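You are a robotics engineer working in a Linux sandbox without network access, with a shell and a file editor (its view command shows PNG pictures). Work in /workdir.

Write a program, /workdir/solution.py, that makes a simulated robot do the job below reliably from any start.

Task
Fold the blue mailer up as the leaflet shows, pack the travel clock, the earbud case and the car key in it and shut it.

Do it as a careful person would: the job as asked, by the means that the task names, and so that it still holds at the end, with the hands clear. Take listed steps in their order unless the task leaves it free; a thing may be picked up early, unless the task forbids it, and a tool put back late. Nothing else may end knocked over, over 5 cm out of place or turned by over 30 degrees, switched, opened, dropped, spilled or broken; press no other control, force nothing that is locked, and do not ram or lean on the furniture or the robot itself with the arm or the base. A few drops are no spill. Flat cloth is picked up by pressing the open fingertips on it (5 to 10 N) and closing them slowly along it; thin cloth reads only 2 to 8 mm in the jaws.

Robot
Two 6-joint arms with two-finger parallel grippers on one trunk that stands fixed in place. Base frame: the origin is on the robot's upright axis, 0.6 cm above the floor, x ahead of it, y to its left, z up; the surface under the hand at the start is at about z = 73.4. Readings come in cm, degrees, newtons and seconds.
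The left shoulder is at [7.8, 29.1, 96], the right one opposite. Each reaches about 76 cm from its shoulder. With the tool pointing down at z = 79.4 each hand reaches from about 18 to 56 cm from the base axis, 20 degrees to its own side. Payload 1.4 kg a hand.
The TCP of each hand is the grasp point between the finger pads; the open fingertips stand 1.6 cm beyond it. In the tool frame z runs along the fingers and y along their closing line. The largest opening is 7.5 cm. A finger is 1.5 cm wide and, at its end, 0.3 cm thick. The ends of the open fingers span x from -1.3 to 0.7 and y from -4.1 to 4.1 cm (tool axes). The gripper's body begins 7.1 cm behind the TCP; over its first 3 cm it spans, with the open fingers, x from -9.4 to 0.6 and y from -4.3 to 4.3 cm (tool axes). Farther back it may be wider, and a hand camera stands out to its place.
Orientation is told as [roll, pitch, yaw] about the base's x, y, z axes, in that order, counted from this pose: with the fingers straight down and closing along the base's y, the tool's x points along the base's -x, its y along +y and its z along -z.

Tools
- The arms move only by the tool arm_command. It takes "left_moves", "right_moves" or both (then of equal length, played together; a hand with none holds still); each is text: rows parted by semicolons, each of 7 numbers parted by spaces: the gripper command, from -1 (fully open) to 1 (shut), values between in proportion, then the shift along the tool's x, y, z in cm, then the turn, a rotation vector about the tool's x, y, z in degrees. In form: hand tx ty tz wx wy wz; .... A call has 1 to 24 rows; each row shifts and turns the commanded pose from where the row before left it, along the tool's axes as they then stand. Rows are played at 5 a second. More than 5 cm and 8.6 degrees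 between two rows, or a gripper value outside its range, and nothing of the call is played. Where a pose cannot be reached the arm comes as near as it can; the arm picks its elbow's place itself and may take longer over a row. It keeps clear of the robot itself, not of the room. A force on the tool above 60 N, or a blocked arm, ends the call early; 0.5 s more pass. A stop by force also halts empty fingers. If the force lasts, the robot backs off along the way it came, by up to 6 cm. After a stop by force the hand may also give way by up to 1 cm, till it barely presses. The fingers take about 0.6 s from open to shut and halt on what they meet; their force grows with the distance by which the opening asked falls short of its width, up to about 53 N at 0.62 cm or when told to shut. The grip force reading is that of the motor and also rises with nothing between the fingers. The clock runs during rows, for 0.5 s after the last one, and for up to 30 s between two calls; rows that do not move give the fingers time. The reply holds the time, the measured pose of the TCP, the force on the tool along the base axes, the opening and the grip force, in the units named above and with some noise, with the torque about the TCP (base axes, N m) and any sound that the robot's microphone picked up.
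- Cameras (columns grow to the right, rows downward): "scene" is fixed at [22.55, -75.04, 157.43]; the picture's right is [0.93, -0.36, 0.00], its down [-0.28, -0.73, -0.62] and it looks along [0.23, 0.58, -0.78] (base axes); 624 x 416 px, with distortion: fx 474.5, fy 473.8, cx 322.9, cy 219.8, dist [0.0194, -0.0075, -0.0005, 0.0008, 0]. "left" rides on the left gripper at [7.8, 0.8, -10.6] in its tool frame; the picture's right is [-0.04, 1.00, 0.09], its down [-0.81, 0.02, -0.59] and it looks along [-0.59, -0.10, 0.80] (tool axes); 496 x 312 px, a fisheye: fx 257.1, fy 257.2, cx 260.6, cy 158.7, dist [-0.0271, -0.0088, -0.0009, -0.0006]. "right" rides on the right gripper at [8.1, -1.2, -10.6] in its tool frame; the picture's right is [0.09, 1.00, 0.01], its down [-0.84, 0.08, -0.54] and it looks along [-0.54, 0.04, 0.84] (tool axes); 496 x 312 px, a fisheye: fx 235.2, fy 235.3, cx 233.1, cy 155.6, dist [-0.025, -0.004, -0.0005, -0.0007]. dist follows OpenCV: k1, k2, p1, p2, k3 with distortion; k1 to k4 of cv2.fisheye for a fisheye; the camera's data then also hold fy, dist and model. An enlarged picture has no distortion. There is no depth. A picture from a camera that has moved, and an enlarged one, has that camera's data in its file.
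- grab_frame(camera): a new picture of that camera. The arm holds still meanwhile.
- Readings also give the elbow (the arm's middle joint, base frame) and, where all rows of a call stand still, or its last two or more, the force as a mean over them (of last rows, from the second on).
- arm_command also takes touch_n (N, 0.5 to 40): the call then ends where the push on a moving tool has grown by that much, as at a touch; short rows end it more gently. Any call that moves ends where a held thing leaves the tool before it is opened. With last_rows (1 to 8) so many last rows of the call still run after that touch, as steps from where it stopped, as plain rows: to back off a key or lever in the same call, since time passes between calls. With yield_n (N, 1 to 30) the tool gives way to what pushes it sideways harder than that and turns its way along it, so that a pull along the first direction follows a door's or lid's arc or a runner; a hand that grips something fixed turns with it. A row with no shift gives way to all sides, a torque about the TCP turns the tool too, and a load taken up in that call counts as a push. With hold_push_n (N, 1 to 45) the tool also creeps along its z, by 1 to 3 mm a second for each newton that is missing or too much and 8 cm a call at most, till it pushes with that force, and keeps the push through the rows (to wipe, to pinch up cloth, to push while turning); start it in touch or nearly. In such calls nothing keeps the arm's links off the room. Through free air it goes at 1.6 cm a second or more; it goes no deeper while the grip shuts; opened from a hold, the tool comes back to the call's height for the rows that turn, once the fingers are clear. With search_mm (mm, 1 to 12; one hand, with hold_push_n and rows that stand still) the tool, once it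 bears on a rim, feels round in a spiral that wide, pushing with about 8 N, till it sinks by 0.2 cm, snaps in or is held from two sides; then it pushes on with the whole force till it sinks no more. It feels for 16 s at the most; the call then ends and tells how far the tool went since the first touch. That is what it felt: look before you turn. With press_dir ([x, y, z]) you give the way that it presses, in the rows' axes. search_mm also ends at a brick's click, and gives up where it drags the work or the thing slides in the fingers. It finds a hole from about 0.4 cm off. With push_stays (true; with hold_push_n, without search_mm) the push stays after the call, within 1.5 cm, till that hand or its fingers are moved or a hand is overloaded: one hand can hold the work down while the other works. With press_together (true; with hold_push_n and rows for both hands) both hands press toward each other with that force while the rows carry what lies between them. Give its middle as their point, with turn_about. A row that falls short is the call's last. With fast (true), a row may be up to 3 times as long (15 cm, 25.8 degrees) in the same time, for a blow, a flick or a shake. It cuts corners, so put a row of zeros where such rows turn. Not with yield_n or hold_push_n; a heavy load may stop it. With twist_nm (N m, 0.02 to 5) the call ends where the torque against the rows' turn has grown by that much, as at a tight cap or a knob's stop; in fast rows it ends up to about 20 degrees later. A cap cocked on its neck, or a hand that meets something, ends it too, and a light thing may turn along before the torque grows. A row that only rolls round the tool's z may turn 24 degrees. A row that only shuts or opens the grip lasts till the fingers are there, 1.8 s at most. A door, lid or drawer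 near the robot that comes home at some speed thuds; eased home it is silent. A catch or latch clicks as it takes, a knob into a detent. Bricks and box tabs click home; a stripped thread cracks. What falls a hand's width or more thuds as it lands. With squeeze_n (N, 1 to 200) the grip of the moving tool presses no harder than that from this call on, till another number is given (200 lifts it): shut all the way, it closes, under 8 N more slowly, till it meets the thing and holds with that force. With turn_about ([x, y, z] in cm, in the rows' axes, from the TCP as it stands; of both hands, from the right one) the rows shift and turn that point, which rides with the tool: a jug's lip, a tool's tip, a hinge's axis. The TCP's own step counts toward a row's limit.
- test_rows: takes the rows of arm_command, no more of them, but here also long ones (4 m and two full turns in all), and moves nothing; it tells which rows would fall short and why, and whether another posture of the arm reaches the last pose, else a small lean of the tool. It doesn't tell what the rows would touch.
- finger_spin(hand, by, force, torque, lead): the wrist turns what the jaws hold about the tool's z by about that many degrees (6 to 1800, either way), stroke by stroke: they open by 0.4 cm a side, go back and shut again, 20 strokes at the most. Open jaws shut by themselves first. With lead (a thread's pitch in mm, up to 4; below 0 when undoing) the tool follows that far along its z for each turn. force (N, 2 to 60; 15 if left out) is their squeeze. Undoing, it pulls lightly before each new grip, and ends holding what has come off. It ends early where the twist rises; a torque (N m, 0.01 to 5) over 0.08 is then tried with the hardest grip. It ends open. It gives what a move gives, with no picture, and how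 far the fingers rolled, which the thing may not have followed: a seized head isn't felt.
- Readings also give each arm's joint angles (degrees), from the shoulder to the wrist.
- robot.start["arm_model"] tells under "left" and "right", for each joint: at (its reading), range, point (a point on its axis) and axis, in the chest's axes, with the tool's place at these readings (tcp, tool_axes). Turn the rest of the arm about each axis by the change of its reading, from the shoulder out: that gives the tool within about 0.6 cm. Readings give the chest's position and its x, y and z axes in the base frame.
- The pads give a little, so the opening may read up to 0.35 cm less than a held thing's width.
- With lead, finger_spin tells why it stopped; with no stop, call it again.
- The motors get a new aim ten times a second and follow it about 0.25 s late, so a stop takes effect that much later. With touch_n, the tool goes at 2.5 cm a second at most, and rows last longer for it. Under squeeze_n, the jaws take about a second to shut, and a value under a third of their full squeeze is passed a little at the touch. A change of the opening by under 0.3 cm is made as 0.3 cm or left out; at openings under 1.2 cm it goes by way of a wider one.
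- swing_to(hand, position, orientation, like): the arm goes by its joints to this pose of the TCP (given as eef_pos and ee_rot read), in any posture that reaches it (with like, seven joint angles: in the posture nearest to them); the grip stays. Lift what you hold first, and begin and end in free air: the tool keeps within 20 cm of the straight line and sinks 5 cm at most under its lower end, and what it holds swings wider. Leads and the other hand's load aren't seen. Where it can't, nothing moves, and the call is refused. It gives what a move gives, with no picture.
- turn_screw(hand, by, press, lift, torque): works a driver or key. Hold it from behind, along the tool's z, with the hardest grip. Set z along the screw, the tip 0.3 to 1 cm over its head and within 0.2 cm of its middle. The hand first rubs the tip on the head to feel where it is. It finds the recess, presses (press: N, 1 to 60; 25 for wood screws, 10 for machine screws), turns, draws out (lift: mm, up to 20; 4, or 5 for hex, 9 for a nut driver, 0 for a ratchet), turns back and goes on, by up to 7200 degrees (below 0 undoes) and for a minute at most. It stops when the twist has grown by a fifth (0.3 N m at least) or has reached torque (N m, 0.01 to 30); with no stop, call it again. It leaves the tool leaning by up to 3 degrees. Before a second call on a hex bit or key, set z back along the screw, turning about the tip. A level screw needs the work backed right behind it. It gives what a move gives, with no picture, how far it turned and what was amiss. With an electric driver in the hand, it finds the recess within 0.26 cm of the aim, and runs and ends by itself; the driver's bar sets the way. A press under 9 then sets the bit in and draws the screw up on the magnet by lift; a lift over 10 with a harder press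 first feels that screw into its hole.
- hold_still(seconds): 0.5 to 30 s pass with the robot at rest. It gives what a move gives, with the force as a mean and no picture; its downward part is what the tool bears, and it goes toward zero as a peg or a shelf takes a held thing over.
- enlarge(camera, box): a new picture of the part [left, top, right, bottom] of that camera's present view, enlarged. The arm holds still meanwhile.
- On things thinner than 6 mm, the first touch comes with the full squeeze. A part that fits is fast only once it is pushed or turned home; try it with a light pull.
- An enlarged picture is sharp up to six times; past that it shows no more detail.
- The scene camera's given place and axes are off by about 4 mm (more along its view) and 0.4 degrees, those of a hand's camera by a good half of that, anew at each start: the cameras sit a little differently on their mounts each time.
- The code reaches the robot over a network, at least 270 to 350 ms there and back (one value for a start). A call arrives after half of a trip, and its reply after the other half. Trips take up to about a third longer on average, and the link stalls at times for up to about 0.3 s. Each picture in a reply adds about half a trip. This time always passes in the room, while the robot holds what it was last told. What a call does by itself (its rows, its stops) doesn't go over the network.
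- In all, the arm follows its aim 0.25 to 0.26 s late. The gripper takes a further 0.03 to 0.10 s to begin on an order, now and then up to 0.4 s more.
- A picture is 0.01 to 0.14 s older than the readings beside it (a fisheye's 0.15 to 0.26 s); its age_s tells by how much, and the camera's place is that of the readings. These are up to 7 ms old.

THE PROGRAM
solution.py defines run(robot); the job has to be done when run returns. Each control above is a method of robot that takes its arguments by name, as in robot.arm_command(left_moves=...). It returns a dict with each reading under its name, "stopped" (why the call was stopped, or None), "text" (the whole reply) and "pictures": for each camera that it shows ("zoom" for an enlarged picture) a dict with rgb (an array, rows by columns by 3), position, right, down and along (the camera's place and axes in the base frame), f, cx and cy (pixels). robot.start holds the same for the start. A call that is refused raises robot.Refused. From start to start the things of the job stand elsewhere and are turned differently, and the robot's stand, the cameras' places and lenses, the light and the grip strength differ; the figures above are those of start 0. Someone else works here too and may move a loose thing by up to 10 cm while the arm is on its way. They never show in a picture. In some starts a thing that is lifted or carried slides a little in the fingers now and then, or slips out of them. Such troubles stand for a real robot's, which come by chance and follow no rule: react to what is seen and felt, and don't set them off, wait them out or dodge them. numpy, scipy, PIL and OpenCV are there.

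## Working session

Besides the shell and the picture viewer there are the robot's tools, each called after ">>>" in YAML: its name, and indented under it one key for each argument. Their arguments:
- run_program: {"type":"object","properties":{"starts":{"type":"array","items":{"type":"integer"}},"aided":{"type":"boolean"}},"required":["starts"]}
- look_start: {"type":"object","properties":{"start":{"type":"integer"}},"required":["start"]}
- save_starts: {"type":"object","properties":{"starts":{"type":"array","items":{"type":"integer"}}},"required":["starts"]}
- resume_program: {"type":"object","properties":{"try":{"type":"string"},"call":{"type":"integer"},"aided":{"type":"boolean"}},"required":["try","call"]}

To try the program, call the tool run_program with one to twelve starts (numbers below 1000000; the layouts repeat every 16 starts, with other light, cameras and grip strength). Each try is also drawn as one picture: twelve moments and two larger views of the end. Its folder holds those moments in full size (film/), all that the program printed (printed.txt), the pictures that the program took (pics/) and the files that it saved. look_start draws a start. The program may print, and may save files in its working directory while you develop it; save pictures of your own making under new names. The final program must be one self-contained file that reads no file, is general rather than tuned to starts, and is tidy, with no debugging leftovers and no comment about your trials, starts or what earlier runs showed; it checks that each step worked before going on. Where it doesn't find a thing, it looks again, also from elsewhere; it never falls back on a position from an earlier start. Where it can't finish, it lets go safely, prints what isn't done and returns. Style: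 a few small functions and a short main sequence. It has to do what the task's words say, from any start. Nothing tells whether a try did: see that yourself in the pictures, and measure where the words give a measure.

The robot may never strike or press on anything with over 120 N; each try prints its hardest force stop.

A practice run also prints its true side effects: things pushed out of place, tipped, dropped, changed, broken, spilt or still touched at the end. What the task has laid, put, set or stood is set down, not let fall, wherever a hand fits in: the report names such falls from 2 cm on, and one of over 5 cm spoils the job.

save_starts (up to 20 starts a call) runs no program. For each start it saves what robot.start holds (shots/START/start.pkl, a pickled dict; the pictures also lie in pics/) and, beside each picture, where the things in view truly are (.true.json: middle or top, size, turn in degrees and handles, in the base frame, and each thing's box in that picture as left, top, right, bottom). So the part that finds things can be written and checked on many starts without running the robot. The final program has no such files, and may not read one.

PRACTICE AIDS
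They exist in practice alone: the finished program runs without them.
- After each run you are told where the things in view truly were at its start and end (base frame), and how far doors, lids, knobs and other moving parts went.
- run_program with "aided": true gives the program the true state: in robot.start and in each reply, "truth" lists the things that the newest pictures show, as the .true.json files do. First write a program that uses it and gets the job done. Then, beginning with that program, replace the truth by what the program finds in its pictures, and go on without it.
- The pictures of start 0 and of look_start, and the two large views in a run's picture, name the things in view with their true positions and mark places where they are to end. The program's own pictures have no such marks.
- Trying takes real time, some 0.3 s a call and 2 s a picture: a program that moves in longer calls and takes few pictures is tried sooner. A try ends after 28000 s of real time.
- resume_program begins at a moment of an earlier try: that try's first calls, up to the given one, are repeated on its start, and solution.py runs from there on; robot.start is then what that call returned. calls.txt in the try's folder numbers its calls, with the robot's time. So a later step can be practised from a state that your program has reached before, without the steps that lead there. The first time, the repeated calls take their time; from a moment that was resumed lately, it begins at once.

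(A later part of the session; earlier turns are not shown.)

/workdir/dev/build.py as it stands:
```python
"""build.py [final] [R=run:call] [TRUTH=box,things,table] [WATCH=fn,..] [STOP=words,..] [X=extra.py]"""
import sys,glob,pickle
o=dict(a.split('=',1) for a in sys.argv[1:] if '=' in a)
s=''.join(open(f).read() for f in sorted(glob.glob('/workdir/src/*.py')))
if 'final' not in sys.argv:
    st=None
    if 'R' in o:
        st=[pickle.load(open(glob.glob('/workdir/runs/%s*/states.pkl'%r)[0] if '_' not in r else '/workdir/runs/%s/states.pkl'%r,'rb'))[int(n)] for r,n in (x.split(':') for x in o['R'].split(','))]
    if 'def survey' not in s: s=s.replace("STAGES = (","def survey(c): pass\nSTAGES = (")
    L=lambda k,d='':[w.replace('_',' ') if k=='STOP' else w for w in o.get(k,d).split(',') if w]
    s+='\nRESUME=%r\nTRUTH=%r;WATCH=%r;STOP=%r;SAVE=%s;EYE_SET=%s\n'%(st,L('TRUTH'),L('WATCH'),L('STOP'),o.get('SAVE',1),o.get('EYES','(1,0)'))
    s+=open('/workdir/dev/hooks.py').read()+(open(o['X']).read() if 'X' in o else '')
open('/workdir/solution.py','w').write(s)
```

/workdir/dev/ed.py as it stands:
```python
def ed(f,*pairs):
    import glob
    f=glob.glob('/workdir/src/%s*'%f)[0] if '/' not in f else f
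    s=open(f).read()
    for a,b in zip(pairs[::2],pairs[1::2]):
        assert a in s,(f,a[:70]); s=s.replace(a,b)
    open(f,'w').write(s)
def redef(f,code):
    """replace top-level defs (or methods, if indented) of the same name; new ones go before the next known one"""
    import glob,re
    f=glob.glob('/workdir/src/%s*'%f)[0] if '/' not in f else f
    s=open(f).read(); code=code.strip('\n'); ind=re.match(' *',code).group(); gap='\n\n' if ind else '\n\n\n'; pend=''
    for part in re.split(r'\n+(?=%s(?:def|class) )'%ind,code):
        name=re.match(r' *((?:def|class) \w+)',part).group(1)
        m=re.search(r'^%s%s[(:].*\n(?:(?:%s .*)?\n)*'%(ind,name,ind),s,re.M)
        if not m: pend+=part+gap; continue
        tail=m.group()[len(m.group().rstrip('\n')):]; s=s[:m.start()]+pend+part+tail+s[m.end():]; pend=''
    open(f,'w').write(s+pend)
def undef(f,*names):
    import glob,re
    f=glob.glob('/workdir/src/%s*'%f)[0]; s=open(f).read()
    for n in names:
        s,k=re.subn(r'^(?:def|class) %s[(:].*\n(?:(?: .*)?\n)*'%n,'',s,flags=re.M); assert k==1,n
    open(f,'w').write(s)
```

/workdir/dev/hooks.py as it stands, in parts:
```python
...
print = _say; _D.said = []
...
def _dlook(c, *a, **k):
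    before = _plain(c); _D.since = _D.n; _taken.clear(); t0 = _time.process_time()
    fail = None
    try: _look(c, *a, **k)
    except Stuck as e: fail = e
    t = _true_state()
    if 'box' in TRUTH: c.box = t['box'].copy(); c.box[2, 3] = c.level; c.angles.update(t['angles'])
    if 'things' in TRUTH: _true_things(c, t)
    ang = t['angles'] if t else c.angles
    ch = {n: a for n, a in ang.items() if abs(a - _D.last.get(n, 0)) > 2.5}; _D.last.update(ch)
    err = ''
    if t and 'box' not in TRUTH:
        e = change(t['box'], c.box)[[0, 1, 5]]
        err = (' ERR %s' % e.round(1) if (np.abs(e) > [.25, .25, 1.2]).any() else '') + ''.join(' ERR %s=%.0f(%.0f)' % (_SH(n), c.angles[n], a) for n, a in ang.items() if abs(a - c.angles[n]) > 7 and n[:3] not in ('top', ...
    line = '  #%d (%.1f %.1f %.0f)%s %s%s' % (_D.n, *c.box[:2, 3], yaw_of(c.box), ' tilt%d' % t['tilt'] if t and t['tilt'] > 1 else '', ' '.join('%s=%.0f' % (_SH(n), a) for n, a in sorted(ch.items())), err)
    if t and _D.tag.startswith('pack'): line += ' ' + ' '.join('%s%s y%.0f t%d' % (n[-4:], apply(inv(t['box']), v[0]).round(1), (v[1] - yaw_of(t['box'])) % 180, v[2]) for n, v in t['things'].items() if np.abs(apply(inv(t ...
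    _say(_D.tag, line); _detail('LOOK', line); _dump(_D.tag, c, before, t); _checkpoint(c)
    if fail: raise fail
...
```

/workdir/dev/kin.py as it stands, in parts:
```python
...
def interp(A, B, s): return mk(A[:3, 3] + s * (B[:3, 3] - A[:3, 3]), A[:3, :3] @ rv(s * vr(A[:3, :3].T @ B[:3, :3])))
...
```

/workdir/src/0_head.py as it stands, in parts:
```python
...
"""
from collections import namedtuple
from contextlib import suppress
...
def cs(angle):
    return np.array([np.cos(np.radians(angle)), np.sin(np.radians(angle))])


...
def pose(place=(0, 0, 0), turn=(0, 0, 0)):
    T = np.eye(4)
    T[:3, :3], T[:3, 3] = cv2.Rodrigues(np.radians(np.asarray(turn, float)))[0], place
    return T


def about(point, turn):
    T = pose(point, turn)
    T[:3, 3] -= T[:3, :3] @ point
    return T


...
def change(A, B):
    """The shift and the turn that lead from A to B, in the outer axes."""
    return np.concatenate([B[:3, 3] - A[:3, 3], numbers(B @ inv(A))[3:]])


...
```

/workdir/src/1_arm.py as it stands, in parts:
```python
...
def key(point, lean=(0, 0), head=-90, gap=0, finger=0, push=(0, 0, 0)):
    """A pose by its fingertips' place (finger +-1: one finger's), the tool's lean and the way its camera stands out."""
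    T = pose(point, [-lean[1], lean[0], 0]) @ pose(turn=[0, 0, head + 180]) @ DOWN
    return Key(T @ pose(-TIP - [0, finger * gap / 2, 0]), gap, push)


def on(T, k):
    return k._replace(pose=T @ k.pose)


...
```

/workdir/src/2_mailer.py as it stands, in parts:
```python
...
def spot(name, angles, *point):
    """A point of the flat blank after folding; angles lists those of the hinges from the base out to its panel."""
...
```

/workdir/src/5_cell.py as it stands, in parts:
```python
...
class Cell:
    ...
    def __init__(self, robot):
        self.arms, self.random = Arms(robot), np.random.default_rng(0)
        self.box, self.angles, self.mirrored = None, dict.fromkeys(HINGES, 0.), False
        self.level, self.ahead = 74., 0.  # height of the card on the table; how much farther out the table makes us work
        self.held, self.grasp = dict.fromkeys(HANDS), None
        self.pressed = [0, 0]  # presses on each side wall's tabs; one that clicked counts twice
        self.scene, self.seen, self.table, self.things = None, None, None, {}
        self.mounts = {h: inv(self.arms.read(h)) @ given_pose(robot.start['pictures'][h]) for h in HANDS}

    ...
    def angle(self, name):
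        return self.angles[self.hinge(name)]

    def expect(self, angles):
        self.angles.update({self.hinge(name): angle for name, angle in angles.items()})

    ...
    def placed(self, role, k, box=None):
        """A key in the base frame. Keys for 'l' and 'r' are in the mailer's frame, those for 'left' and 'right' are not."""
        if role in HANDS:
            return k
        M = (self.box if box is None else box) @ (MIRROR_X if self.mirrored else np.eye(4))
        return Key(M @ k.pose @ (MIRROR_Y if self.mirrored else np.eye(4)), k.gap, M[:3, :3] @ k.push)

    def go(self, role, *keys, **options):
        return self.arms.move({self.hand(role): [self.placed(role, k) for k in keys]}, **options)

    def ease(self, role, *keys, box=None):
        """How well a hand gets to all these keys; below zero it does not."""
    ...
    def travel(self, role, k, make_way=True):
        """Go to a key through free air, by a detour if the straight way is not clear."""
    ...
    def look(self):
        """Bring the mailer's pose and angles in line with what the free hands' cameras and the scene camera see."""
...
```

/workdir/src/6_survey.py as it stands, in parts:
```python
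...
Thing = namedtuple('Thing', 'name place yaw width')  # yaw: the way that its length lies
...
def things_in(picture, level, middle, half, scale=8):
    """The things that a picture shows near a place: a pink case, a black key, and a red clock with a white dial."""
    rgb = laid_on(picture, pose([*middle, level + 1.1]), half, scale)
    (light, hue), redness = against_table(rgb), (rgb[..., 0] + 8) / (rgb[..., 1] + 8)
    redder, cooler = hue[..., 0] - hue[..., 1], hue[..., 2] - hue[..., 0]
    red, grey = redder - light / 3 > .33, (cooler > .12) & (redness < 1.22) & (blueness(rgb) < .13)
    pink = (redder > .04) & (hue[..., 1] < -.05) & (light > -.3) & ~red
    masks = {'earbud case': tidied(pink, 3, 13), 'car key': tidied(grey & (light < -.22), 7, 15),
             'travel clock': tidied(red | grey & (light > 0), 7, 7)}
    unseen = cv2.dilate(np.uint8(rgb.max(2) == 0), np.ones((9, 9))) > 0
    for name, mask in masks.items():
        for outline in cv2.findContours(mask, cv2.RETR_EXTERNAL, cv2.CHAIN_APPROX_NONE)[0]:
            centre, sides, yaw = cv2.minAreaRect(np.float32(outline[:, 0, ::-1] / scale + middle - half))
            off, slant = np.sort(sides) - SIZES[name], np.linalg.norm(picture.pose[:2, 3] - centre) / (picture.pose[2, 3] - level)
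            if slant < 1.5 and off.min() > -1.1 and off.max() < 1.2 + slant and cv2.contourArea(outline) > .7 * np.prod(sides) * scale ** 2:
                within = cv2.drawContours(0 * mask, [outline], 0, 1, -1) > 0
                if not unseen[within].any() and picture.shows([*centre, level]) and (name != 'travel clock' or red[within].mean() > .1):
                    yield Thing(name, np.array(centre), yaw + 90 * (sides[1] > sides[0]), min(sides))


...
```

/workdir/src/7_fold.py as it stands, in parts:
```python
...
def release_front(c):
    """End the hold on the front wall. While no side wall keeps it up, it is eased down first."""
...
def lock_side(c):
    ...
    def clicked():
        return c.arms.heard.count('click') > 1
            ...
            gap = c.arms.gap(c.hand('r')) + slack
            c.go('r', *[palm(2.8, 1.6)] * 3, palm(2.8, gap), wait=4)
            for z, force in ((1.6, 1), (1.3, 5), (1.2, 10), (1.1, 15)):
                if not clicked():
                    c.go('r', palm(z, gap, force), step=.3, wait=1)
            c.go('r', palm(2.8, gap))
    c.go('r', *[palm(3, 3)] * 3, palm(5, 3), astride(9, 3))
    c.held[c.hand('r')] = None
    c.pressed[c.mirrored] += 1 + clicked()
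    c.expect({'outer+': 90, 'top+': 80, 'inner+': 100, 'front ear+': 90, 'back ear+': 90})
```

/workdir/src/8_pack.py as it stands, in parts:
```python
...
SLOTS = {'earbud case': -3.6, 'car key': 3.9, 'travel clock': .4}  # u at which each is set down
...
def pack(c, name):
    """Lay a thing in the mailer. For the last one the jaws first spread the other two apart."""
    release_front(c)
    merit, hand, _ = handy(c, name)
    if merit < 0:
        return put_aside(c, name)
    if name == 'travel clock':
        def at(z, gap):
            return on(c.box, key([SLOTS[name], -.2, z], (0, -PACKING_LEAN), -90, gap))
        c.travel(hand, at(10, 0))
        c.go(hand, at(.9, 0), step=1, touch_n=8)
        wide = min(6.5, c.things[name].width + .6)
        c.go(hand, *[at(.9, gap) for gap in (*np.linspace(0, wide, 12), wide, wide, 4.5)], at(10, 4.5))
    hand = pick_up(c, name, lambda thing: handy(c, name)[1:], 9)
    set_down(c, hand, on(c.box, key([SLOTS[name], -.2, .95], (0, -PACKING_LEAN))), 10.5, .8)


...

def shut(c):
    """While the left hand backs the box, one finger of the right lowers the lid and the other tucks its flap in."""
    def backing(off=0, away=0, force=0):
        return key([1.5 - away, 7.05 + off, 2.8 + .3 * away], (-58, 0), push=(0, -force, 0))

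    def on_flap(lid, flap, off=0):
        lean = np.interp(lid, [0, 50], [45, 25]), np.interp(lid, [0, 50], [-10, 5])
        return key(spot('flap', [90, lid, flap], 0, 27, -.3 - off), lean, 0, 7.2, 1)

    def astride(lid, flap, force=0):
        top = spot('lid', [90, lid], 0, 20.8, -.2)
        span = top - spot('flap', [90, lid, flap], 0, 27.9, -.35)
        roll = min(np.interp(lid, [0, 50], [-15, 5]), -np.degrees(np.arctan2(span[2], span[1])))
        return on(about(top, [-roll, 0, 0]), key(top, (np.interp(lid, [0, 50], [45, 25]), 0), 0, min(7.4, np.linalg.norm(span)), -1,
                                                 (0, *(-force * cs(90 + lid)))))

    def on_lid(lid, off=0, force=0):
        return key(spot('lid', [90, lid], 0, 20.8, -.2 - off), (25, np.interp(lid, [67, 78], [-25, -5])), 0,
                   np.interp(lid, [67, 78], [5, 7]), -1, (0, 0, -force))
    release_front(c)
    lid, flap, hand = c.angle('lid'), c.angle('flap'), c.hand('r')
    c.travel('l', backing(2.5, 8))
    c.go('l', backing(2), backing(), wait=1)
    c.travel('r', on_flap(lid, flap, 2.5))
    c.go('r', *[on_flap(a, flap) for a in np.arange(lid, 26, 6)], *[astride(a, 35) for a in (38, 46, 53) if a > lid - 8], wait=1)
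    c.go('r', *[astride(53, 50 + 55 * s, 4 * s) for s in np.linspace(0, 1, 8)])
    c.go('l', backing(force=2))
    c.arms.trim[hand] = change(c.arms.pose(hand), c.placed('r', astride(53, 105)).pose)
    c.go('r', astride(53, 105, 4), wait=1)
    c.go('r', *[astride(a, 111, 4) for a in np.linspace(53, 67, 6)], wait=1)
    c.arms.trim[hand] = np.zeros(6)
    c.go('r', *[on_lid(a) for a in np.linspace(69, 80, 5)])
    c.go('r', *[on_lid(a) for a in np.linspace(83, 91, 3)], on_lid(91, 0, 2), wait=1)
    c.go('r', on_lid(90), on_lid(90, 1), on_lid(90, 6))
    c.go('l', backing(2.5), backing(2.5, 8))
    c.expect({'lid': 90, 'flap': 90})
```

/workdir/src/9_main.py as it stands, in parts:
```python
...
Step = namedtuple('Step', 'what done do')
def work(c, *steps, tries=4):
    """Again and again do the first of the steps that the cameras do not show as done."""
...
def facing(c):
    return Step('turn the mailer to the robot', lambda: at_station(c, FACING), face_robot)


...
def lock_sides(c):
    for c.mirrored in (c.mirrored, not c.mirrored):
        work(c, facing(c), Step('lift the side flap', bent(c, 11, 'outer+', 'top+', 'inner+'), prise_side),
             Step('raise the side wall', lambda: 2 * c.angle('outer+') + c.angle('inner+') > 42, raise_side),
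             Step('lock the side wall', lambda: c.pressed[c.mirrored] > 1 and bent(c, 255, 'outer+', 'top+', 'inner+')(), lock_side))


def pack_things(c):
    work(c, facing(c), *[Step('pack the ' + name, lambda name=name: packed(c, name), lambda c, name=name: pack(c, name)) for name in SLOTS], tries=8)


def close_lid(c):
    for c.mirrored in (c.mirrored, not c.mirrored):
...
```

View /workdir/pics/a.png

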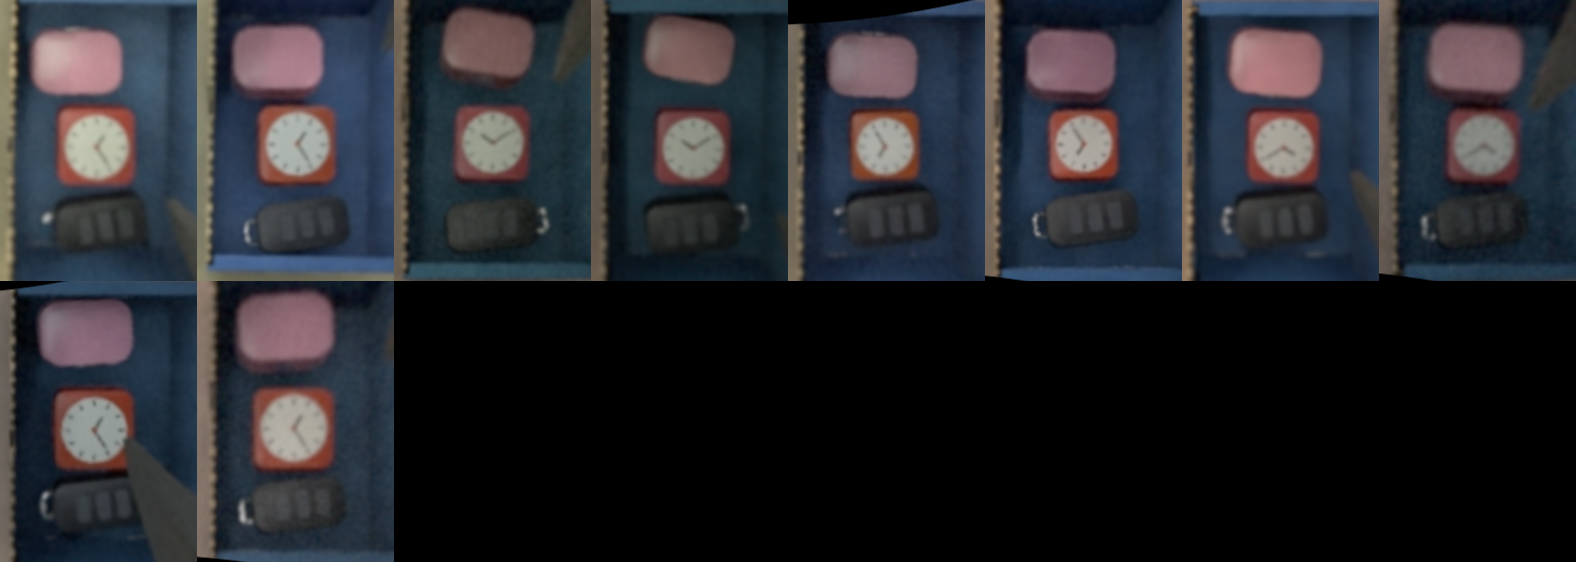

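```bash
cd /workdir/dev; python3 - <<'E'
from ed import *
ed('6_',"""                    yield Thing(name, np.array(centre), yaw""","""                    rise = .45 * (name == 'earbud case')  # only its top is light enough to count
                    centre += (picture.pose[:2, 3] - centre) * rise / (picture.pose[2, 3] - level - 1.1)
                    yield Thing(name, centre, yaw""")
ed('5_',"        self.pressed = [0, 0]  # presses on each side wall's tabs; one that clicked counts twice\n","        self.count = Counter()  # how often those steps were done that the cameras cannot vouch for\n")
ed('0_',"from collections import namedtuple","from collections import Counter, namedtuple")
ed('7_',"c.pressed[c.mirrored] += 1 + clicked()","c.count['tabs', c.mirrored] += 1 + clicked()")
ed('9_',"c.pressed[c.mirrored] > 1","c.count['tabs', c.mirrored] > 1",
"for name in SLOTS], tries=8)\n","""for name in SLOTS], tries=8)
    for c.mirrored in (c.mirrored, not c.mirrored):
        work(c, facing(c), Step('make room by the side wall', lambda: c.count['room', c.mirrored], make_room))
""")
ed('8_',"[SLOTS[name], -.2,","[SLOTS[name], 0,","width + .6)","width + .4)","10.5, .8)\n","""10.5, .6)


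def make_room(c):
    \"\"\"Wedge the things off the side wall with the fingertips, as the lid's wing comes down there.\"\"\"
    def at(u, z, gap=0):
        return key([u, .2, z], (-18, -24), -90, gap, -1)
    release_front(c)
    role = max('lr', key=lambda role: c.ease(role, at(7, 9), at(8.7, 1.1)))
    c.travel(role, at(7, 9))
    c.go(role, at(8.1, 5), at(8.7, 3), at(8.7, 1.1), *[at(8.6, 1.1, 1.3)] * 5, at(8.1, 3, 1.3), at(7, 9, 1.3), step=.7)
    c.count['room', c.mirrored] += 1
""")
redef('8_','''
def shut(c):
    """While the left hand backs the box, one finger of the right lowers the lid and the other tucks its flap in."""
    def backing(off=0, away=0, force=0):
        return key([1.5 - away, 7.05 + off, 2.8 + .3 * away], (-58, 0), push=(0, -force, 0))

    def on_flap(lid, flap, off=0):
        lean = np.interp(lid, [0, 50], [45, 25]), np.interp(lid, [0, 50], [-10, 5])
        return key(spot('flap', [90, lid, flap], 0, 27, -.3 - off), lean, 0, 7.2, 1)

    def astride(lid, flap, force=0):
        top = spot('lid', [90, lid], 0, 20.1, -.2)
        span = top - spot('flap', [90, lid, flap], 0, 27.8, -.35)
        roll = min(np.interp(lid, [0, 50], [-15, 5]), -np.degrees(np.arctan2(span[2], span[1])))
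        return on(about(top, [-roll, 0, 0]), key(top, (np.interp(lid, [0, 50], [45, 25]), 0), 0, min(7.4, np.linalg.norm(span)), -1,
                                                 (0, *(-force * cs(90 + lid)))))

    def on_lid(lid, off=0, force=0):
        return key(spot('lid', [90, lid], 0, 20.3, -.2 - off), (25, np.interp(lid, [71, 81], [-35, -5])), 0,
                   np.interp(lid, [71, 81], [4, 7]), -1, (0, 0, -force))
    release_front(c)
    lid, flap, hand = c.angle('lid'), c.angle('flap'), c.hand('r')
    c.travel('l', backing(2.5, 8))
    c.go('l', backing(2), backing(), wait=1)
    if lid < 70:
        c.travel('r', on_flap(lid, flap, 2.5))
        c.go('r', *[on_flap(a, flap) for a in np.arange(lid, 26, 6)], *[astride(max(a, lid - 3), 35) for a in (38, 44, 49)], wait=1)
        c.go('r', *[astride(49, 50 + 74 * s, 4 * min(1, 2 * s)) for s in np.linspace(0, 1, 10)])
        c.go('l', backing(force=2))
        c.arms.trim[hand] = change(c.arms.pose(hand), c.placed('r', astride(49, 124)).pose)
        c.go('r', astride(49, 124, 4), wait=1)
        c.go('r', *[astride(a, 124, 4) for a in np.linspace(49, 71, 16)], wait=1)
        c.arms.trim[hand] = np.zeros(6)
        c.go('r', *[on_lid(a) for a in np.linspace(73, 81, 5)])
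    else:
        c.travel('r', on_lid(81, 5))
    c.go('r', *[on_lid(a) for a in np.linspace(82, 91, 5)], on_lid(91, 0, 2), step=1, wait=1)
    c.go('r', on_lid(90), on_lid(90, 1), on_lid(90, 6))
    c.go('l', backing(2.5), backing(2.5, 8))
    c.expect({'lid': 90, 'flap': 90})
''')
E
cat > x_s2.py <<'E'

def main(c):
    c.box = c.box @ pose([0, .5, 0]); shut(c); c.look()
E
python3 build.py R=077_start11:751 X=x_s2.py SAVE=0 WATCH=shut && echo ok; grep -n "def outside" ../src/*.py; python3 -c "
import numpy as np
c=(1.,2.); c+=(np.array([3,4.])-c)*.1; print(c)"
```

```text
ok
../src/2_mailer.py:38:def outside(corners, points):
[1.2 2.2]
```

>>> resume_program:
  try: "077_start11"
  call: 751
  aided: true

```text
start 11: the program ran to its end; ended at 1447 s after 31 calls; force stops 0; side effects: none; picture: runs/083_start11/film.png
truly, at the start (base frame, cm): blue mailer middle [45.9, -11.2, 73.2], turned 137.0 degrees; travel clock middle [58.8, 10.3, 73.9], turned -103.0 degrees; blue mailer inside top [45.7, -11.5, 73.3], turned 137.0 degrees; earbud case middle [44.0, -40.5, 74.1], turned 80.0 degrees; car key middle [39.7, 19.7, 73.9], turned -140.0 degrees; blue mailer lid middle [33.7, -24.4, 73.2], turned to -0.0 degrees (shut 90.0, open 0.0); blue mailer right inner wall middle [31.3, 2.3, 73.2], turned to -0.0 degrees (shut 90.0, open 0.0); blue mailer back wall middle [39.8, -17.9, 73.2], turned to -0.0 degrees (shut 90.0, open 0.0); blue mailer right wall top middle [33.9, 0.0, 73.2], turned to -0.0 degrees (shut 90.0, open 0.0); blue mailer right lid wing middle [25.6, -16.9, 73.2], turned to -0.0 degrees (shut 90.0, open 0.0); blue mailer right outer wall middle [36.4, -2.4, 73.2], turned to -0.0 degrees (shut 90.0, open 0.0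); blue mailer right back ear middle [31.0, -9.5, 73.2], turned to -0.0 degrees (shut 90.0, open 0.0); blue mailer right front ear middle [43.1, 3.5, 73.2], turned to -0.0 degrees (shut 90.0, open 0.0); blue mailer tuck flap middle [27.9, -30.6, 73.2], turned to -0.0 degrees (shut 90.0, open 0.0); blue mailer left lid wing middle [41.8, -31.9, 73.2], turned to 0.0 degrees (shut 90.0, open 0.0); blue mailer left back ear middle [48.8, -26.0, 73.2], turned to 0.0 degrees (shut 90.0, open 0.0)
truly, at the end (base frame, cm): blue mailer middle [41.7, 0.0, 73.2], turned -89.0 degrees; travel clock middle [41.7, -1.0, 74.2], turned -89.0 degrees; earbud case middle [40.3, 5.0, 74.4], turned 90.0 degrees; blue mailer left wall top middle [41.6, 9.5, 79.6], turned to 79.8 degrees (shut 90.0, open 0.0); blue mailer right wall top middle [41.9, -9.5, 79.6], turned to 79.8 degrees (shut 90.0, open 0.0); blue mailer left lid wing middle [41.3, 8.6, 78.2], turned to 92.0 degrees (shut 90.0, open 0.0); blue mailer right lid wing middle [41.6, -8.6, 78.2], turned to 92.6 degrees (shut 90.0, open 0.0); blue mailer left outer wall middle [41.6, 9.9, 76.4], turned to 89.6 degrees (shut 90.0, open 0.0); blue mailer right outer wall middle [41.9, -9.8, 76.4], turned to 89.6 degrees (shut 90.0, open 0.0); blue mailer right inner wall middle [41.8, -9.1, 76.5], turned to 99.4 degrees (shut 90.0, open 0.0); blue mailer tuck flap middle [36.2, -0.1, 78.6], turned to 97.8 degrees (shut 90.0, open 0.0); blue mailer lid middle [41.9, 0.0, 80.5], turned to 80.0 degrees (shut 90.0, open 0.0); blue mailer front wall middle [35.8, -0.1, 76.3], turned to 89.6 degrees (shut 90.0, open 0.0); blue mailer back wall middle [47.6, 0.1, 76.4], turned to 90.3 degrees (shut 90.0, open 0.0)
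truly, parts that move: blue mailer lid turns from 90 (shut) to 0 (open) degrees: -0 at the start, -2.1 to 80.2 on the way, 80 at the end; blue mailer right inner wall turns from 90 (shut) to 0 (open) degrees: -0 at the start, -0 to 99.4 on the way, 99.4 at the end; blue mailer back wall turns from 90 (shut) to 0 (open) degrees: -0 at the start, -0 to 91.2 on the way, 90.3 at the end; blue mailer right wall top turns from 90 (shut) to 0 (open) degrees: -0 at the start, -0 to 79.8 on the way, 79.8 at the end; blue mailer right lid wing turns from 90 (shut) to 0 (open) degrees: -0 at the start, -0 to 92.6 on the way, 92.6 at the end; blue mailer right outer wall turns from 90 (shut) to 0 (open) degrees: -0 at the start, -0 to 89.6 on the way, 89.6 at the end; blue mailer right back ear turns from 90 (shut) to 0 (open) degrees: -0 at the start, -0 to -0 on the way, -0 at the end; blue mailer right front ear turns from 90 (shut) to 0 (open) degrees: -0 at the start, -0 to -0 on the way, -0 at the end
start   #782 (41.7 0.2 -90) flap=98 lid=80 ERR flap=86(98)
```

```bash
cd /workdir; cat $(ls -d runs/* | tail -1)/detail.txt | cut -c1-220
```

```text
#754 shut l tip [1.4 7.  2.6] lag [-0.1  0.1 -0.2 -0.2  0.5 -0.4] F [2.4, 0.3, -2.0] gap 0.0  | [ 0.1 -0.5  0.  -0.4] t0 
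#757 shut r tip [-0.2 -3.4 12.1] lag [ 0.2  0.2  0.2  1.  -0.5  0.4] F [-1.5, -1.5, 1.1] gap 7.2  | [ 0.1 -0.5  0.  -0.3] t0 B=91 flap=63 lid=51
#759 shut r tip [ 0.2 -2.3 10.2] lag [-1.1  0.1 -0.6  0.6  3.   0.6] F [-3.4, -0.6, 2.5] gap 4.19  | [0.  0.9 0.  1.7] t0 flap=102 lid=61
#761 shut l tip [1.4 7.6 2.6] lag [ 1.3  0.2 -0.2  0.5 -3.5  1.4] F [6.8, 1.1, -0.7] gap 0.0  | [0.  0.8 0.  1.9] t0 B=91 flap=104 lid=60
#763 shut r tip [ 0.2 -1.9 10.5] lag [-1.2 -0.  -0.8  0.3  3.5  0.5] F [-4.7, -0.6, 1.9] gap 4.19  | [0.  0.8 0.  1.9] t0 flap=110 lid=59
#765 shut r tip [ 0.1 -2.3  7.7] lag [-0.5  0.  -0.7 -0.1  2.2  0.6] F [-4.0, -1.1, 2.8] gap 4.17  | [0.  0.8 0.  1.8] t0 flap=122 lid=75
#767 shut r tip [-0.4 -4.7  7.8] lag [ 0.7  0.3  0.4  0.6 -2.2 -0.4] F [-0.7, -0.4, 1.7] gap 6.98  | [-0.2 -0.2  0.  -0.5] t0 B=91 flap=100 lid=78
#769 shut r tip [-0.4 -4.7  7.2] lag [ 1.2  0.7  1.4  1.7 -3.2 -0.3] F [-7.1, -6.7, 24.7] gap 6.96  | [-0.3  0.   0.  -0.3] t0 flap=98 lid=80
#771 shut r tip [ 0.1 -5.5 12. ] lag [ 0.2 -0.1 -0.2 -0.4 -0.5  0. ] F [1.4, 0.1, -1.1] gap 6.97  | [-0.2 -0.2  0.  -0.6] t0 flap=98 lid=80
#773 shut l tip [-6.7  9.6  5. ] lag [ 0.   0.2 -0.2  0.4  0.3  0.3] F [2.1, -0.4, -2.3] gap 0.0  | [-0.2 -0.3  0.  -0.7] t0 flap=98 lid=80
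LOOK   #782 (41.7 0.2 -90) flap=98 lid=80 ERR flap=86(98)
```

```bash
cd /workdir/dev; sed -i "s/_D.tag.startswith('pack')/_D.tag.startswith(('pack', 'make'))/" hooks.py; cat dry2.py | head -40; python3 build.py WATCH=unpin && python3 -c "import sys; sys.path.insert(0,'/workdir'); import solution" && echo ok; OMP_NUM_THREADS=1 timeout 500 python3 dry2.py 7 | tail -n 5
```

```text
"""kinematic dry run of the whole sequence: perfect arms, looks believe the expectations"""
from L import *
import util as U, traceback
def dry(i,stages=slice(2,None),err=None,verbose=False,jit=0):
    s=U.start(i); T=U.truth(i); worst={}
    class R:
        start=s
        def arm_command(_,**k):
            r=dict(c.arms.reply,text='',stopped=None,heard='click, click'); rows={h:[np.array(x.split(),float) for x in k[h+'_moves'].split(';')] for h in HANDS if h+'_moves' in k}
            f=[f.name for f in traceback.extract_stack() if f.filename.endswith(('7_fold.py','8_pack.py'))] or ['look']; tag=f[0]+('/t' if any(f.name=='travel' for f in traceback.extract_stack()) else '')
            for j in range(len(list(rows.values())[0])):
                for h in rows:
                    v=rows[h][j]; assert np.linalg.norm(v[1:4])<5 and np.linalg.norm(v[4:])<8.6; P[h]=P[h]@pose(v[1:4],v[4:]); G[h]=3.75*(1-v[0])
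                B=[balls(h,P[h],G[h]) for h in HANDS]; w=np.array([min(margin(h,P[h]) for h in rows),min(map(room_to_chest,B)),room_between(*B)]); worst[tag]=np.minimum(worst.get(tag,99),w); N[1]+=1
            for h in HANDS: r[h+'_eef_pos']=P[h][:3,3]; r[h+'_ee_rot']=Rotation.from_matrix((P[h]@DOWN)[:3,:3]).as_euler('xyz',degrees=True); r[h+'_finger_gap']=G[h]
            N[0]+=1; return r
    c=Cell(R()); P={h:c.arms.read(h) for h in HANDS}; G=dict.fromkeys(HANDS,7.5); N=[0,0]; rng=np.random.default_rng(i)
    if err:
        for h in HANDS: c.arms.error[h][:6]=rng.normal(0,err,6)*[.5,.7,.7,1.3,1,1]
    c.box=U.boxpose(T); c.level=c.box[2,3]; c.things={n:Thing(n,np.array(T[n]['centre'][:2]),T[n]['yaw']+90,SIZES[n][0]) for n in SIZES}
    e=33 if i%16 in(7,11) else 22; c.table=np.array([[e,-60],[80,-60],[80,50],[e,50.]]); c.ahead=max(0,e-30); log=[]
    def look(*a,**k):
        for h in sorted(HANDS,key=lambda h:-c.arms.pose(h)[2,3]):
            if not c.held[h]: c.stand_by(h)
        if jit and not any(c.held.values()): c.box=c.box@pose([*rng.normal(0,jit*.3,2),0],[0,0,rng.normal(0,jit)])
        log.append((*c.box[:2,3].round(),round(yaw_of(c.box))))
    c.look=look
    def cg(role,what,*a): c.held[c.hand(role)]=what
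    c.check_grip=cg; import L; L.look_closely=lambda *a:True; t=time.time(); cnt={}
    for n in('shove','put_aside','face_robot'):
        def f(c,*a,n=n,g=ORIG.setdefault(n,getattr(L,n))): cnt[n]=cnt.get(n,0)+1; return g(c,*a)
        setattr(L,n,f)
    try:
        for w,f in STAGES[stages]: f(c)
    except Stuck as e: print('STUCK',w,e)
    print(i,'calls,rows',N,'%.0fs'%(time.time()-t),cnt,{k:v.round(1).tolist() for k,v in worst.items() if v[0]<3.5 or v[1]<1.5 or v[2]<1.5})
    if verbose: print(np.array(log).tolist())
ORIG={}
if __name__=='__main__':
    for i in sys.argv[1:]: dry(int(i))
ok
7 calls,rows [403, 3228] 9s {'put_aside': 2, 'shove': 5, 'face_robot': 1} {'raise_back': [3.1, 6.9, 4.5], 'fold_ear/t': [3.1, 6.5, 16.9]}
```

>>> run_program:
  starts: [0,1,2,4,5,6,7,9,10,11,12,13]
  aided: true

```text
start 0: the program ran to its end; ended at 1622 s after 816 calls; force stops 1, the hardest at 60 N; side effects: none; picture: runs/084_start0/film.png
truly, at the start (base frame, cm): blue mailer middle [46.4, -9.7, 73.6], turned -19.0 degrees; travel clock middle [44.8, -46.6, 74.3], turned -26.0 degrees; blue mailer inside top [46.5, -9.3, 73.7], turned -19.0 degrees; earbud case middle [61.3, 28.1, 74.4], turned 6.0 degrees; car key middle [39.0, 36.4, 74.3], turned -29.0 degrees; blue mailer left front ear middle [32.0, -14.1, 73.6], turned to -0.0 degrees (shut 90.0, open 0.0); blue mailer front wall middle [43.4, -18.2, 73.6], turned to 0.0 degrees (shut 90.0, open 0.0); blue mailer left outer wall middle [34.1, -5.4, 73.6], turned to -0.0 degrees (shut 90.0, open 0.0); blue mailer left wall top middle [30.8, -4.3, 73.6], turned to -0.0 degrees (shut 90.0, open 0.0); blue mailer left inner wall middle [27.6, -3.2, 73.6], turned to 0.0 degrees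 (shut 90.0, open 0.0); blue mailer left back ear middle [37.9, 2.7, 73.6], turned to 0.0 degrees (shut 90.0, open 0.0); blue mailer back wall middle [49.4, -1.1, 73.6], turned to -0.0 degrees (shut 90.0, open 0.0); blue mailer right front ear middle [54.9, -22.1, 73.6], turned to -0.0 degrees (shut 90.0, open 0.0); blue mailer left lid wing middle [41.9, 10.9, 73.6], turned to 0.0 degrees (shut 90.0, open 0.0); blue mailer right outer wall middle [58.7, -13.9, 73.6], turned to -0.0 degrees (shut 90.0, open 0.0); blue mailer right wall top middle [62.0, -15.1, 73.6], turned to 0.0 degrees (shut 90.0, open 0.0)
truly, at the end (base frame, cm): blue mailer middle [41.1, -0.5, 73.6], turned -88.0 degrees; blue mailer left wall top middle [40.8, 9.1, 79.9], turned to 83.1 degrees (shut 90.0, open 0.0); blue mailer right wall top middle [41.4, -10.0, 79.9], turned to 81.3 degrees (shut 90.0, open 0.0); blue mailer left outer wall middle [40.8, 9.4, 76.8], turned to 89.6 degrees (shut 90.0, open 0.0); blue mailer left inner wall middle [40.8, 8.7, 76.9], turned to 96.2 degrees (shut 90.0, open 0.0); blue mailer right outer wall middle [41.4, -10.3, 76.8], turned to 89.6 degrees (shut 90.0, open 0.0); blue mailer right lid wing middle [41.4, -9.0, 77.3], turned to 93.0 degrees (shut 90.0, open 0.0); blue mailer right inner wall middle [41.4, -9.6, 76.9], turned to 97.9 degrees (shut 90.0, open 0.0); blue mailer lid middle [41.1, -0.5, 79.6], turned to 91.1 degrees (shut 90.0, open 0.0); blue mailer front wall middle [35.2, -0.6, 76.7], turned to 89.2 degrees (shut 90.0, open 0.0); blue mailer tuck flap middle [35.5, -0.6, 76.6], turned to 88.5 degrees (shut 90.0, open 0.0); blue mailer back wall middle [47.0, -0.3, 76.7], turned to 91.2 degrees (shut 90.0, open 0.0)
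truly, parts that move: blue mailer left front ear turns from 90 (shut) to 0 (open) degrees: -0 at the start, -0.2 to 164.2 on the way, 89.5 at the end; blue mailer front wall turns from 90 (shut) to 0 (open) degrees: 0 at the start, 0 to 91.2 on the way, 89.2 at the end; blue mailer left outer wall turns from 90 (shut) to 0 (open) degrees: -0 at the start, -0 to 90.5 on the way, 89.6 at the end; blue mailer left wall top turns from 90 (shut) to 0 (open) degrees: -0 at the start, -1.8 to 96.3 on the way, 83.1 at the end; blue mailer left inner wall turns from 90 (shut) to 0 (open) degrees: 0 at the start, -0.5 to 111.2 on the way, 96.2 at the end; blue mailer left back ear turns from 90 (shut) to 0 (open) degrees: 0 at the start, -78.9 to 165.5 on the way, 89.5 at the end; blue mailer back wall turns from 90 (shut) to 0 (open) degrees: -0 at the start, -0 to 161.8 on the way, 91.2 at the end; blue mailer right front ear turns from 90 (shut) to 0 (open) degrees: -0 at the start, -0 to 161 on the way, 89.5 at the end
The mailer is folded, packed and shut.

start 1: the program ran to its end; ended at 1369 s after 716 calls; force stops 0; side effects: none; picture: runs/084_start1/film.png
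truly, at the start (base frame, cm): blue mailer middle [38.7, 1.2, 74.9], turned 134.0 degrees; travel clock middle [47.5, 41.3, 75.7], turned -116.0 degrees; blue mailer inside top [38.4, 0.9, 75.0], turned 134.0 degrees; earbud case middle [32.5, 33.0, 75.9], turned -58.0 degrees; car key middle [49.3, -26.0, 75.6], turned 49.0 degrees; blue mailer right front ear middle [36.7, 16.1, 74.9], turned to -0.0 degrees (shut 90.0, open 0.0); blue mailer right inner wall middle [24.9, 15.5, 74.9], turned to 0.0 degrees (shut 90.0, open 0.0); blue mailer right wall top middle [27.3, 13.0, 74.9], turned to 0.0 degrees (shut 90.0, open 0.0); blue mailer right outer wall middle [29.7, 10.5, 74.9], turned to -0.0 degrees (shut 90.0, open 0.0); blue mailer lid middle [25.8, -11.3, 74.9], turned to -0.0 degrees (shut 90.0, open 0.0); blue mailer back wall middle [32.2, -5.1, 74.9], turned to -0.0 degrees (shut 90.0, open 0.0); blue mailer right lid wing middle [18.1, -3.4, 74.9], turned to 0.0 degrees (shut 90.0, open 0.0); blue mailer right back ear middle [23.9, 3.7, 74.9], turned to 0.0 degrees (shut 90.0, open 0.0); blue mailer tuck flap middle [19.7, -17.2, 74.9], turned to -0.0 degrees (shut 90.0, open 0.0); blue mailer front wall middle [45.2, 7.4, 74.9], turned to 0.0 degrees (shut 90.0, open 0.0); blue mailer left lid wing middle [33.5, -19.3, 74.9], turned to 0.0 degrees (shut 90.0, open 0.0)
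truly, at the end (base frame, cm): blue mailer middle [40.4, -0.6, 74.9], turned -91.0 degrees; blue mailer left wall top middle [40.7, 8.9, 81.2], turned to 81.6 degrees (shut 90.0, open 0.0); blue mailer right wall top middle [40.2, -10.1, 81.2], turned to 81.2 degrees (shut 90.0, open 0.0); blue mailer left front ear middle [37.4, 9.0, 77.9], turned to 89.5 degrees (shut 90.0, open 0.0); blue mailer left outer wall middle [40.7, 9.2, 78.1], turned to 89.6 degrees (shut 90.0, open 0.0); blue mailer left lid wing middle [40.7, 8.0, 78.6], turned to 92.4 degrees (shut 90.0, open 0.0); blue mailer left inner wall middle [40.7, 8.5, 78.2], turned to 97.7 degrees (shut 90.0, open 0.0); blue mailer right outer wall middle [40.2, -10.5, 78.1], turned to 89.6 degrees (shut 90.0, open 0.0); blue mailer right lid wing middle [40.3, -9.2, 78.6], turned to 92.6 degrees (shut 90.0, open 0.0); blue mailer right inner wall middle [40.2, -9.8, 78.2], turned to 98.0 degrees (shut 90.0, open 0.0); blue mailer lid middle [40.5, -0.6, 81.0], turned to 91.0 degrees (shut 90.0, open 0.0); blue mailer front wall middle [34.5, -0.5, 78.0], turned to 89.2 degrees (shut 90.0, open 0.0); blue mailer tuck flap middle [34.8, -0.5, 77.9], turned to 88.6 degrees (shut 90.0, open 0.0); blue mailer back wall middle [46.3, -0.8, 78.1], turned to 91.2 degrees (shut 90.0, open 0.0)
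truly, parts that move: blue mailer right front ear turns from 90 (shut) to 0 (open) degrees: -0 at the start, -0.1 to 167.1 on the way, 89.5 at the end; blue mailer right inner wall turns from 90 (shut) to 0 (open) degrees: 0 at the start, -0.3 to 98.9 on the way, 98 at the end; blue mailer right wall top turns from 90 (shut) to 0 (open) degrees: 0 at the start, -0.1 to 99.2 on the way, 81.2 at the end; blue mailer right outer wall turns from 90 (shut) to 0 (open) degrees: -0 at the start, -0 to 90.4 on the way, 89.6 at the end; blue mailer lid turns from 90 (shut) to 0 (open) degrees: -0 at the start, -32.4 to 91.1 on the way, 91 at the end; blue mailer back wall turns from 90 (shut) to 0 (open) degrees: -0 at the start, -0.2 to 161.8 on the way, 91.2 at the end; blue mailer right lid wing turns from 90 (shut) to 0 (open) degrees: 0 at the start, 0 to 172 on the way, 92.6 at the end; blue mailer right back ear turns from 90 (shut) to 0 (open) degrees: 0 at the start, -78.9 to 162.5 on the way, 89.5 at the end
The mailer is folded, packed and shut.

start 2: the program ran to its end; ended at 1589 s after 804 calls; force stops 0; side effects: none; picture: runs/084_start2/film.png
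truly, at the start (base frame, cm): blue mailer middle [41.0, -8.5, 74.6], turned 156.0 degrees; travel clock middle [41.0, 29.2, 75.3], turned 43.0 degrees; blue mailer inside top [40.8, -8.8, 74.7], turned 156.0 degrees; earbud case middle [32.4, -47.2, 75.4], turned -59.0 degrees; car key middle [48.2, 14.0, 75.3], turned 43.0 degrees; blue mailer lid middle [33.6, -24.8, 74.6], turned to -0.0 degrees (shut 90.0, open 0.0); blue mailer back wall middle [37.2, -16.7, 74.6], turned to -0.0 degrees (shut 90.0, open 0.0); blue mailer right lid wing middle [23.5, -20.4, 74.6], turned to 0.0 degrees (shut 90.0, open 0.0); blue mailer tuck flap middle [30.1, -32.6, 74.6], turned to -0.0 degrees (shut 90.0, open 0.0); blue mailer right back ear middle [26.2, -11.6, 74.6], turned to 0.0 degrees (shut 90.0, open 0.0); blue mailer left lid wing middle [43.6, -29.4, 74.6], turned to 0.0 degrees (shut 90.0, open 0.0); blue mailer right front ear middle [33.6, 4.6, 74.6], turned to -0.0 degrees (shut 90.0, open 0.0); blue mailer right inner wall middle [22.8, -0.3, 74.6], turned to 0.0 degrees (shut 90.0, open 0.0); blue mailer right wall top middle [25.9, -1.7, 74.6], turned to 0.0 degrees (shut 90.0, open 0.0); blue mailer left back ear middle [48.3, -21.6, 74.6], turned to 0.0 degrees (shut 90.0, open 0.0); blue mailer right outer wall middle [29.1, -3.1, 74.6], turned to -0.0 degrees (shut 90.0, open 0.0)
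truly, at the end (base frame, cm): blue mailer middle [41.4, -0.4, 74.6], turned -89.0 degrees; travel clock middle [40.9, 0.0, 75.6], turned 90.0 degrees; blue mailer inside top [41.8, -0.4, 74.7], turned -89.0 degrees; earbud case middle [41.6, 6.2, 75.7], turned -88.0 degrees; car key middle [42.5, -6.3, 75.6], turned 96.0 degrees; blue mailer right lid wing middle [41.3, -9.0, 82.3], turned to 92.0 degrees (shut 90.0, open 0.0); blue mailer left lid wing middle [40.9, 8.3, 82.3], turned to 89.0 degrees (shut 90.0, open 0.0); blue mailer right wall top middle [41.7, -9.9, 80.9], turned to 78.6 degrees (shut 90.0, open 0.0); blue mailer tuck flap middle [35.1, -0.6, 86.9], turned to 47.2 degrees (shut 90.0, open 0.0); blue mailer left wall top middle [41.2, 9.1, 80.9], turned to 81.7 degrees (shut 90.0, open 0.0); blue mailer right outer wall middle [41.7, -10.2, 77.7], turned to 89.7 degrees (shut 90.0, open 0.0); blue mailer right inner wall middle [41.7, -9.5, 77.9], turned to 100.6 degrees (shut 90.0, open 0.0); blue mailer left outer wall middle [41.2, 9.4, 77.7], turned to 89.6 degrees (shut 90.0, open 0.0); blue mailer lid middle [42.5, -0.4, 84.2], turned to 53.8 degrees (shut 90.0, open 0.0); blue mailer front wall middle [35.6, -0.6, 77.7], turned to 90.8 degrees (shut 90.0, open 0.0); blue mailer back wall middle [47.3, -0.2, 77.7], turned to 91.2 degrees (shut 90.0, open 0.0)
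truly, parts that move: blue mailer lid turns from 90 (shut) to 0 (open) degrees: -0 at the start, -31.3 to 86.8 on the way, 53.8 at the end; blue mailer back wall turns from 90 (shut) to 0 (open) degrees: -0 at the start, -0 to 161.8 on the way, 91.2 at the end; blue mailer right lid wing turns from 90 (shut) to 0 (open) degrees: 0 at the start, 0 to 172 on the way, 92 at the end; blue mailer tuck flap turns from 90 (shut) to 0 (open) degrees: -0 at the start, -42.6 to 96.6 on the way, 47.2 at the end; blue mailer right back ear turns from 90 (shut) to 0 (open) degrees: 0 at the start, -78.9 to 161.5 on the way, 89.5 at the end; blue mailer left lid wing turns from 90 (shut) to 0 (open) degrees: 0 at the start, 0 to 172 on the way, 89 at the end; blue mailer right front ear turns from 90 (shut) to 0 (open) degrees: -0 at the start, -0.1 to 164.4 on the way, 89.5 at the end; blue mailer right inner wall turns from 90 (shut) to 0 (open) degrees: 0 at the start, 0 to 110.5 on the way, 100.6 at the end
Stopped: could not shut the lid. Not done: shut the lid.

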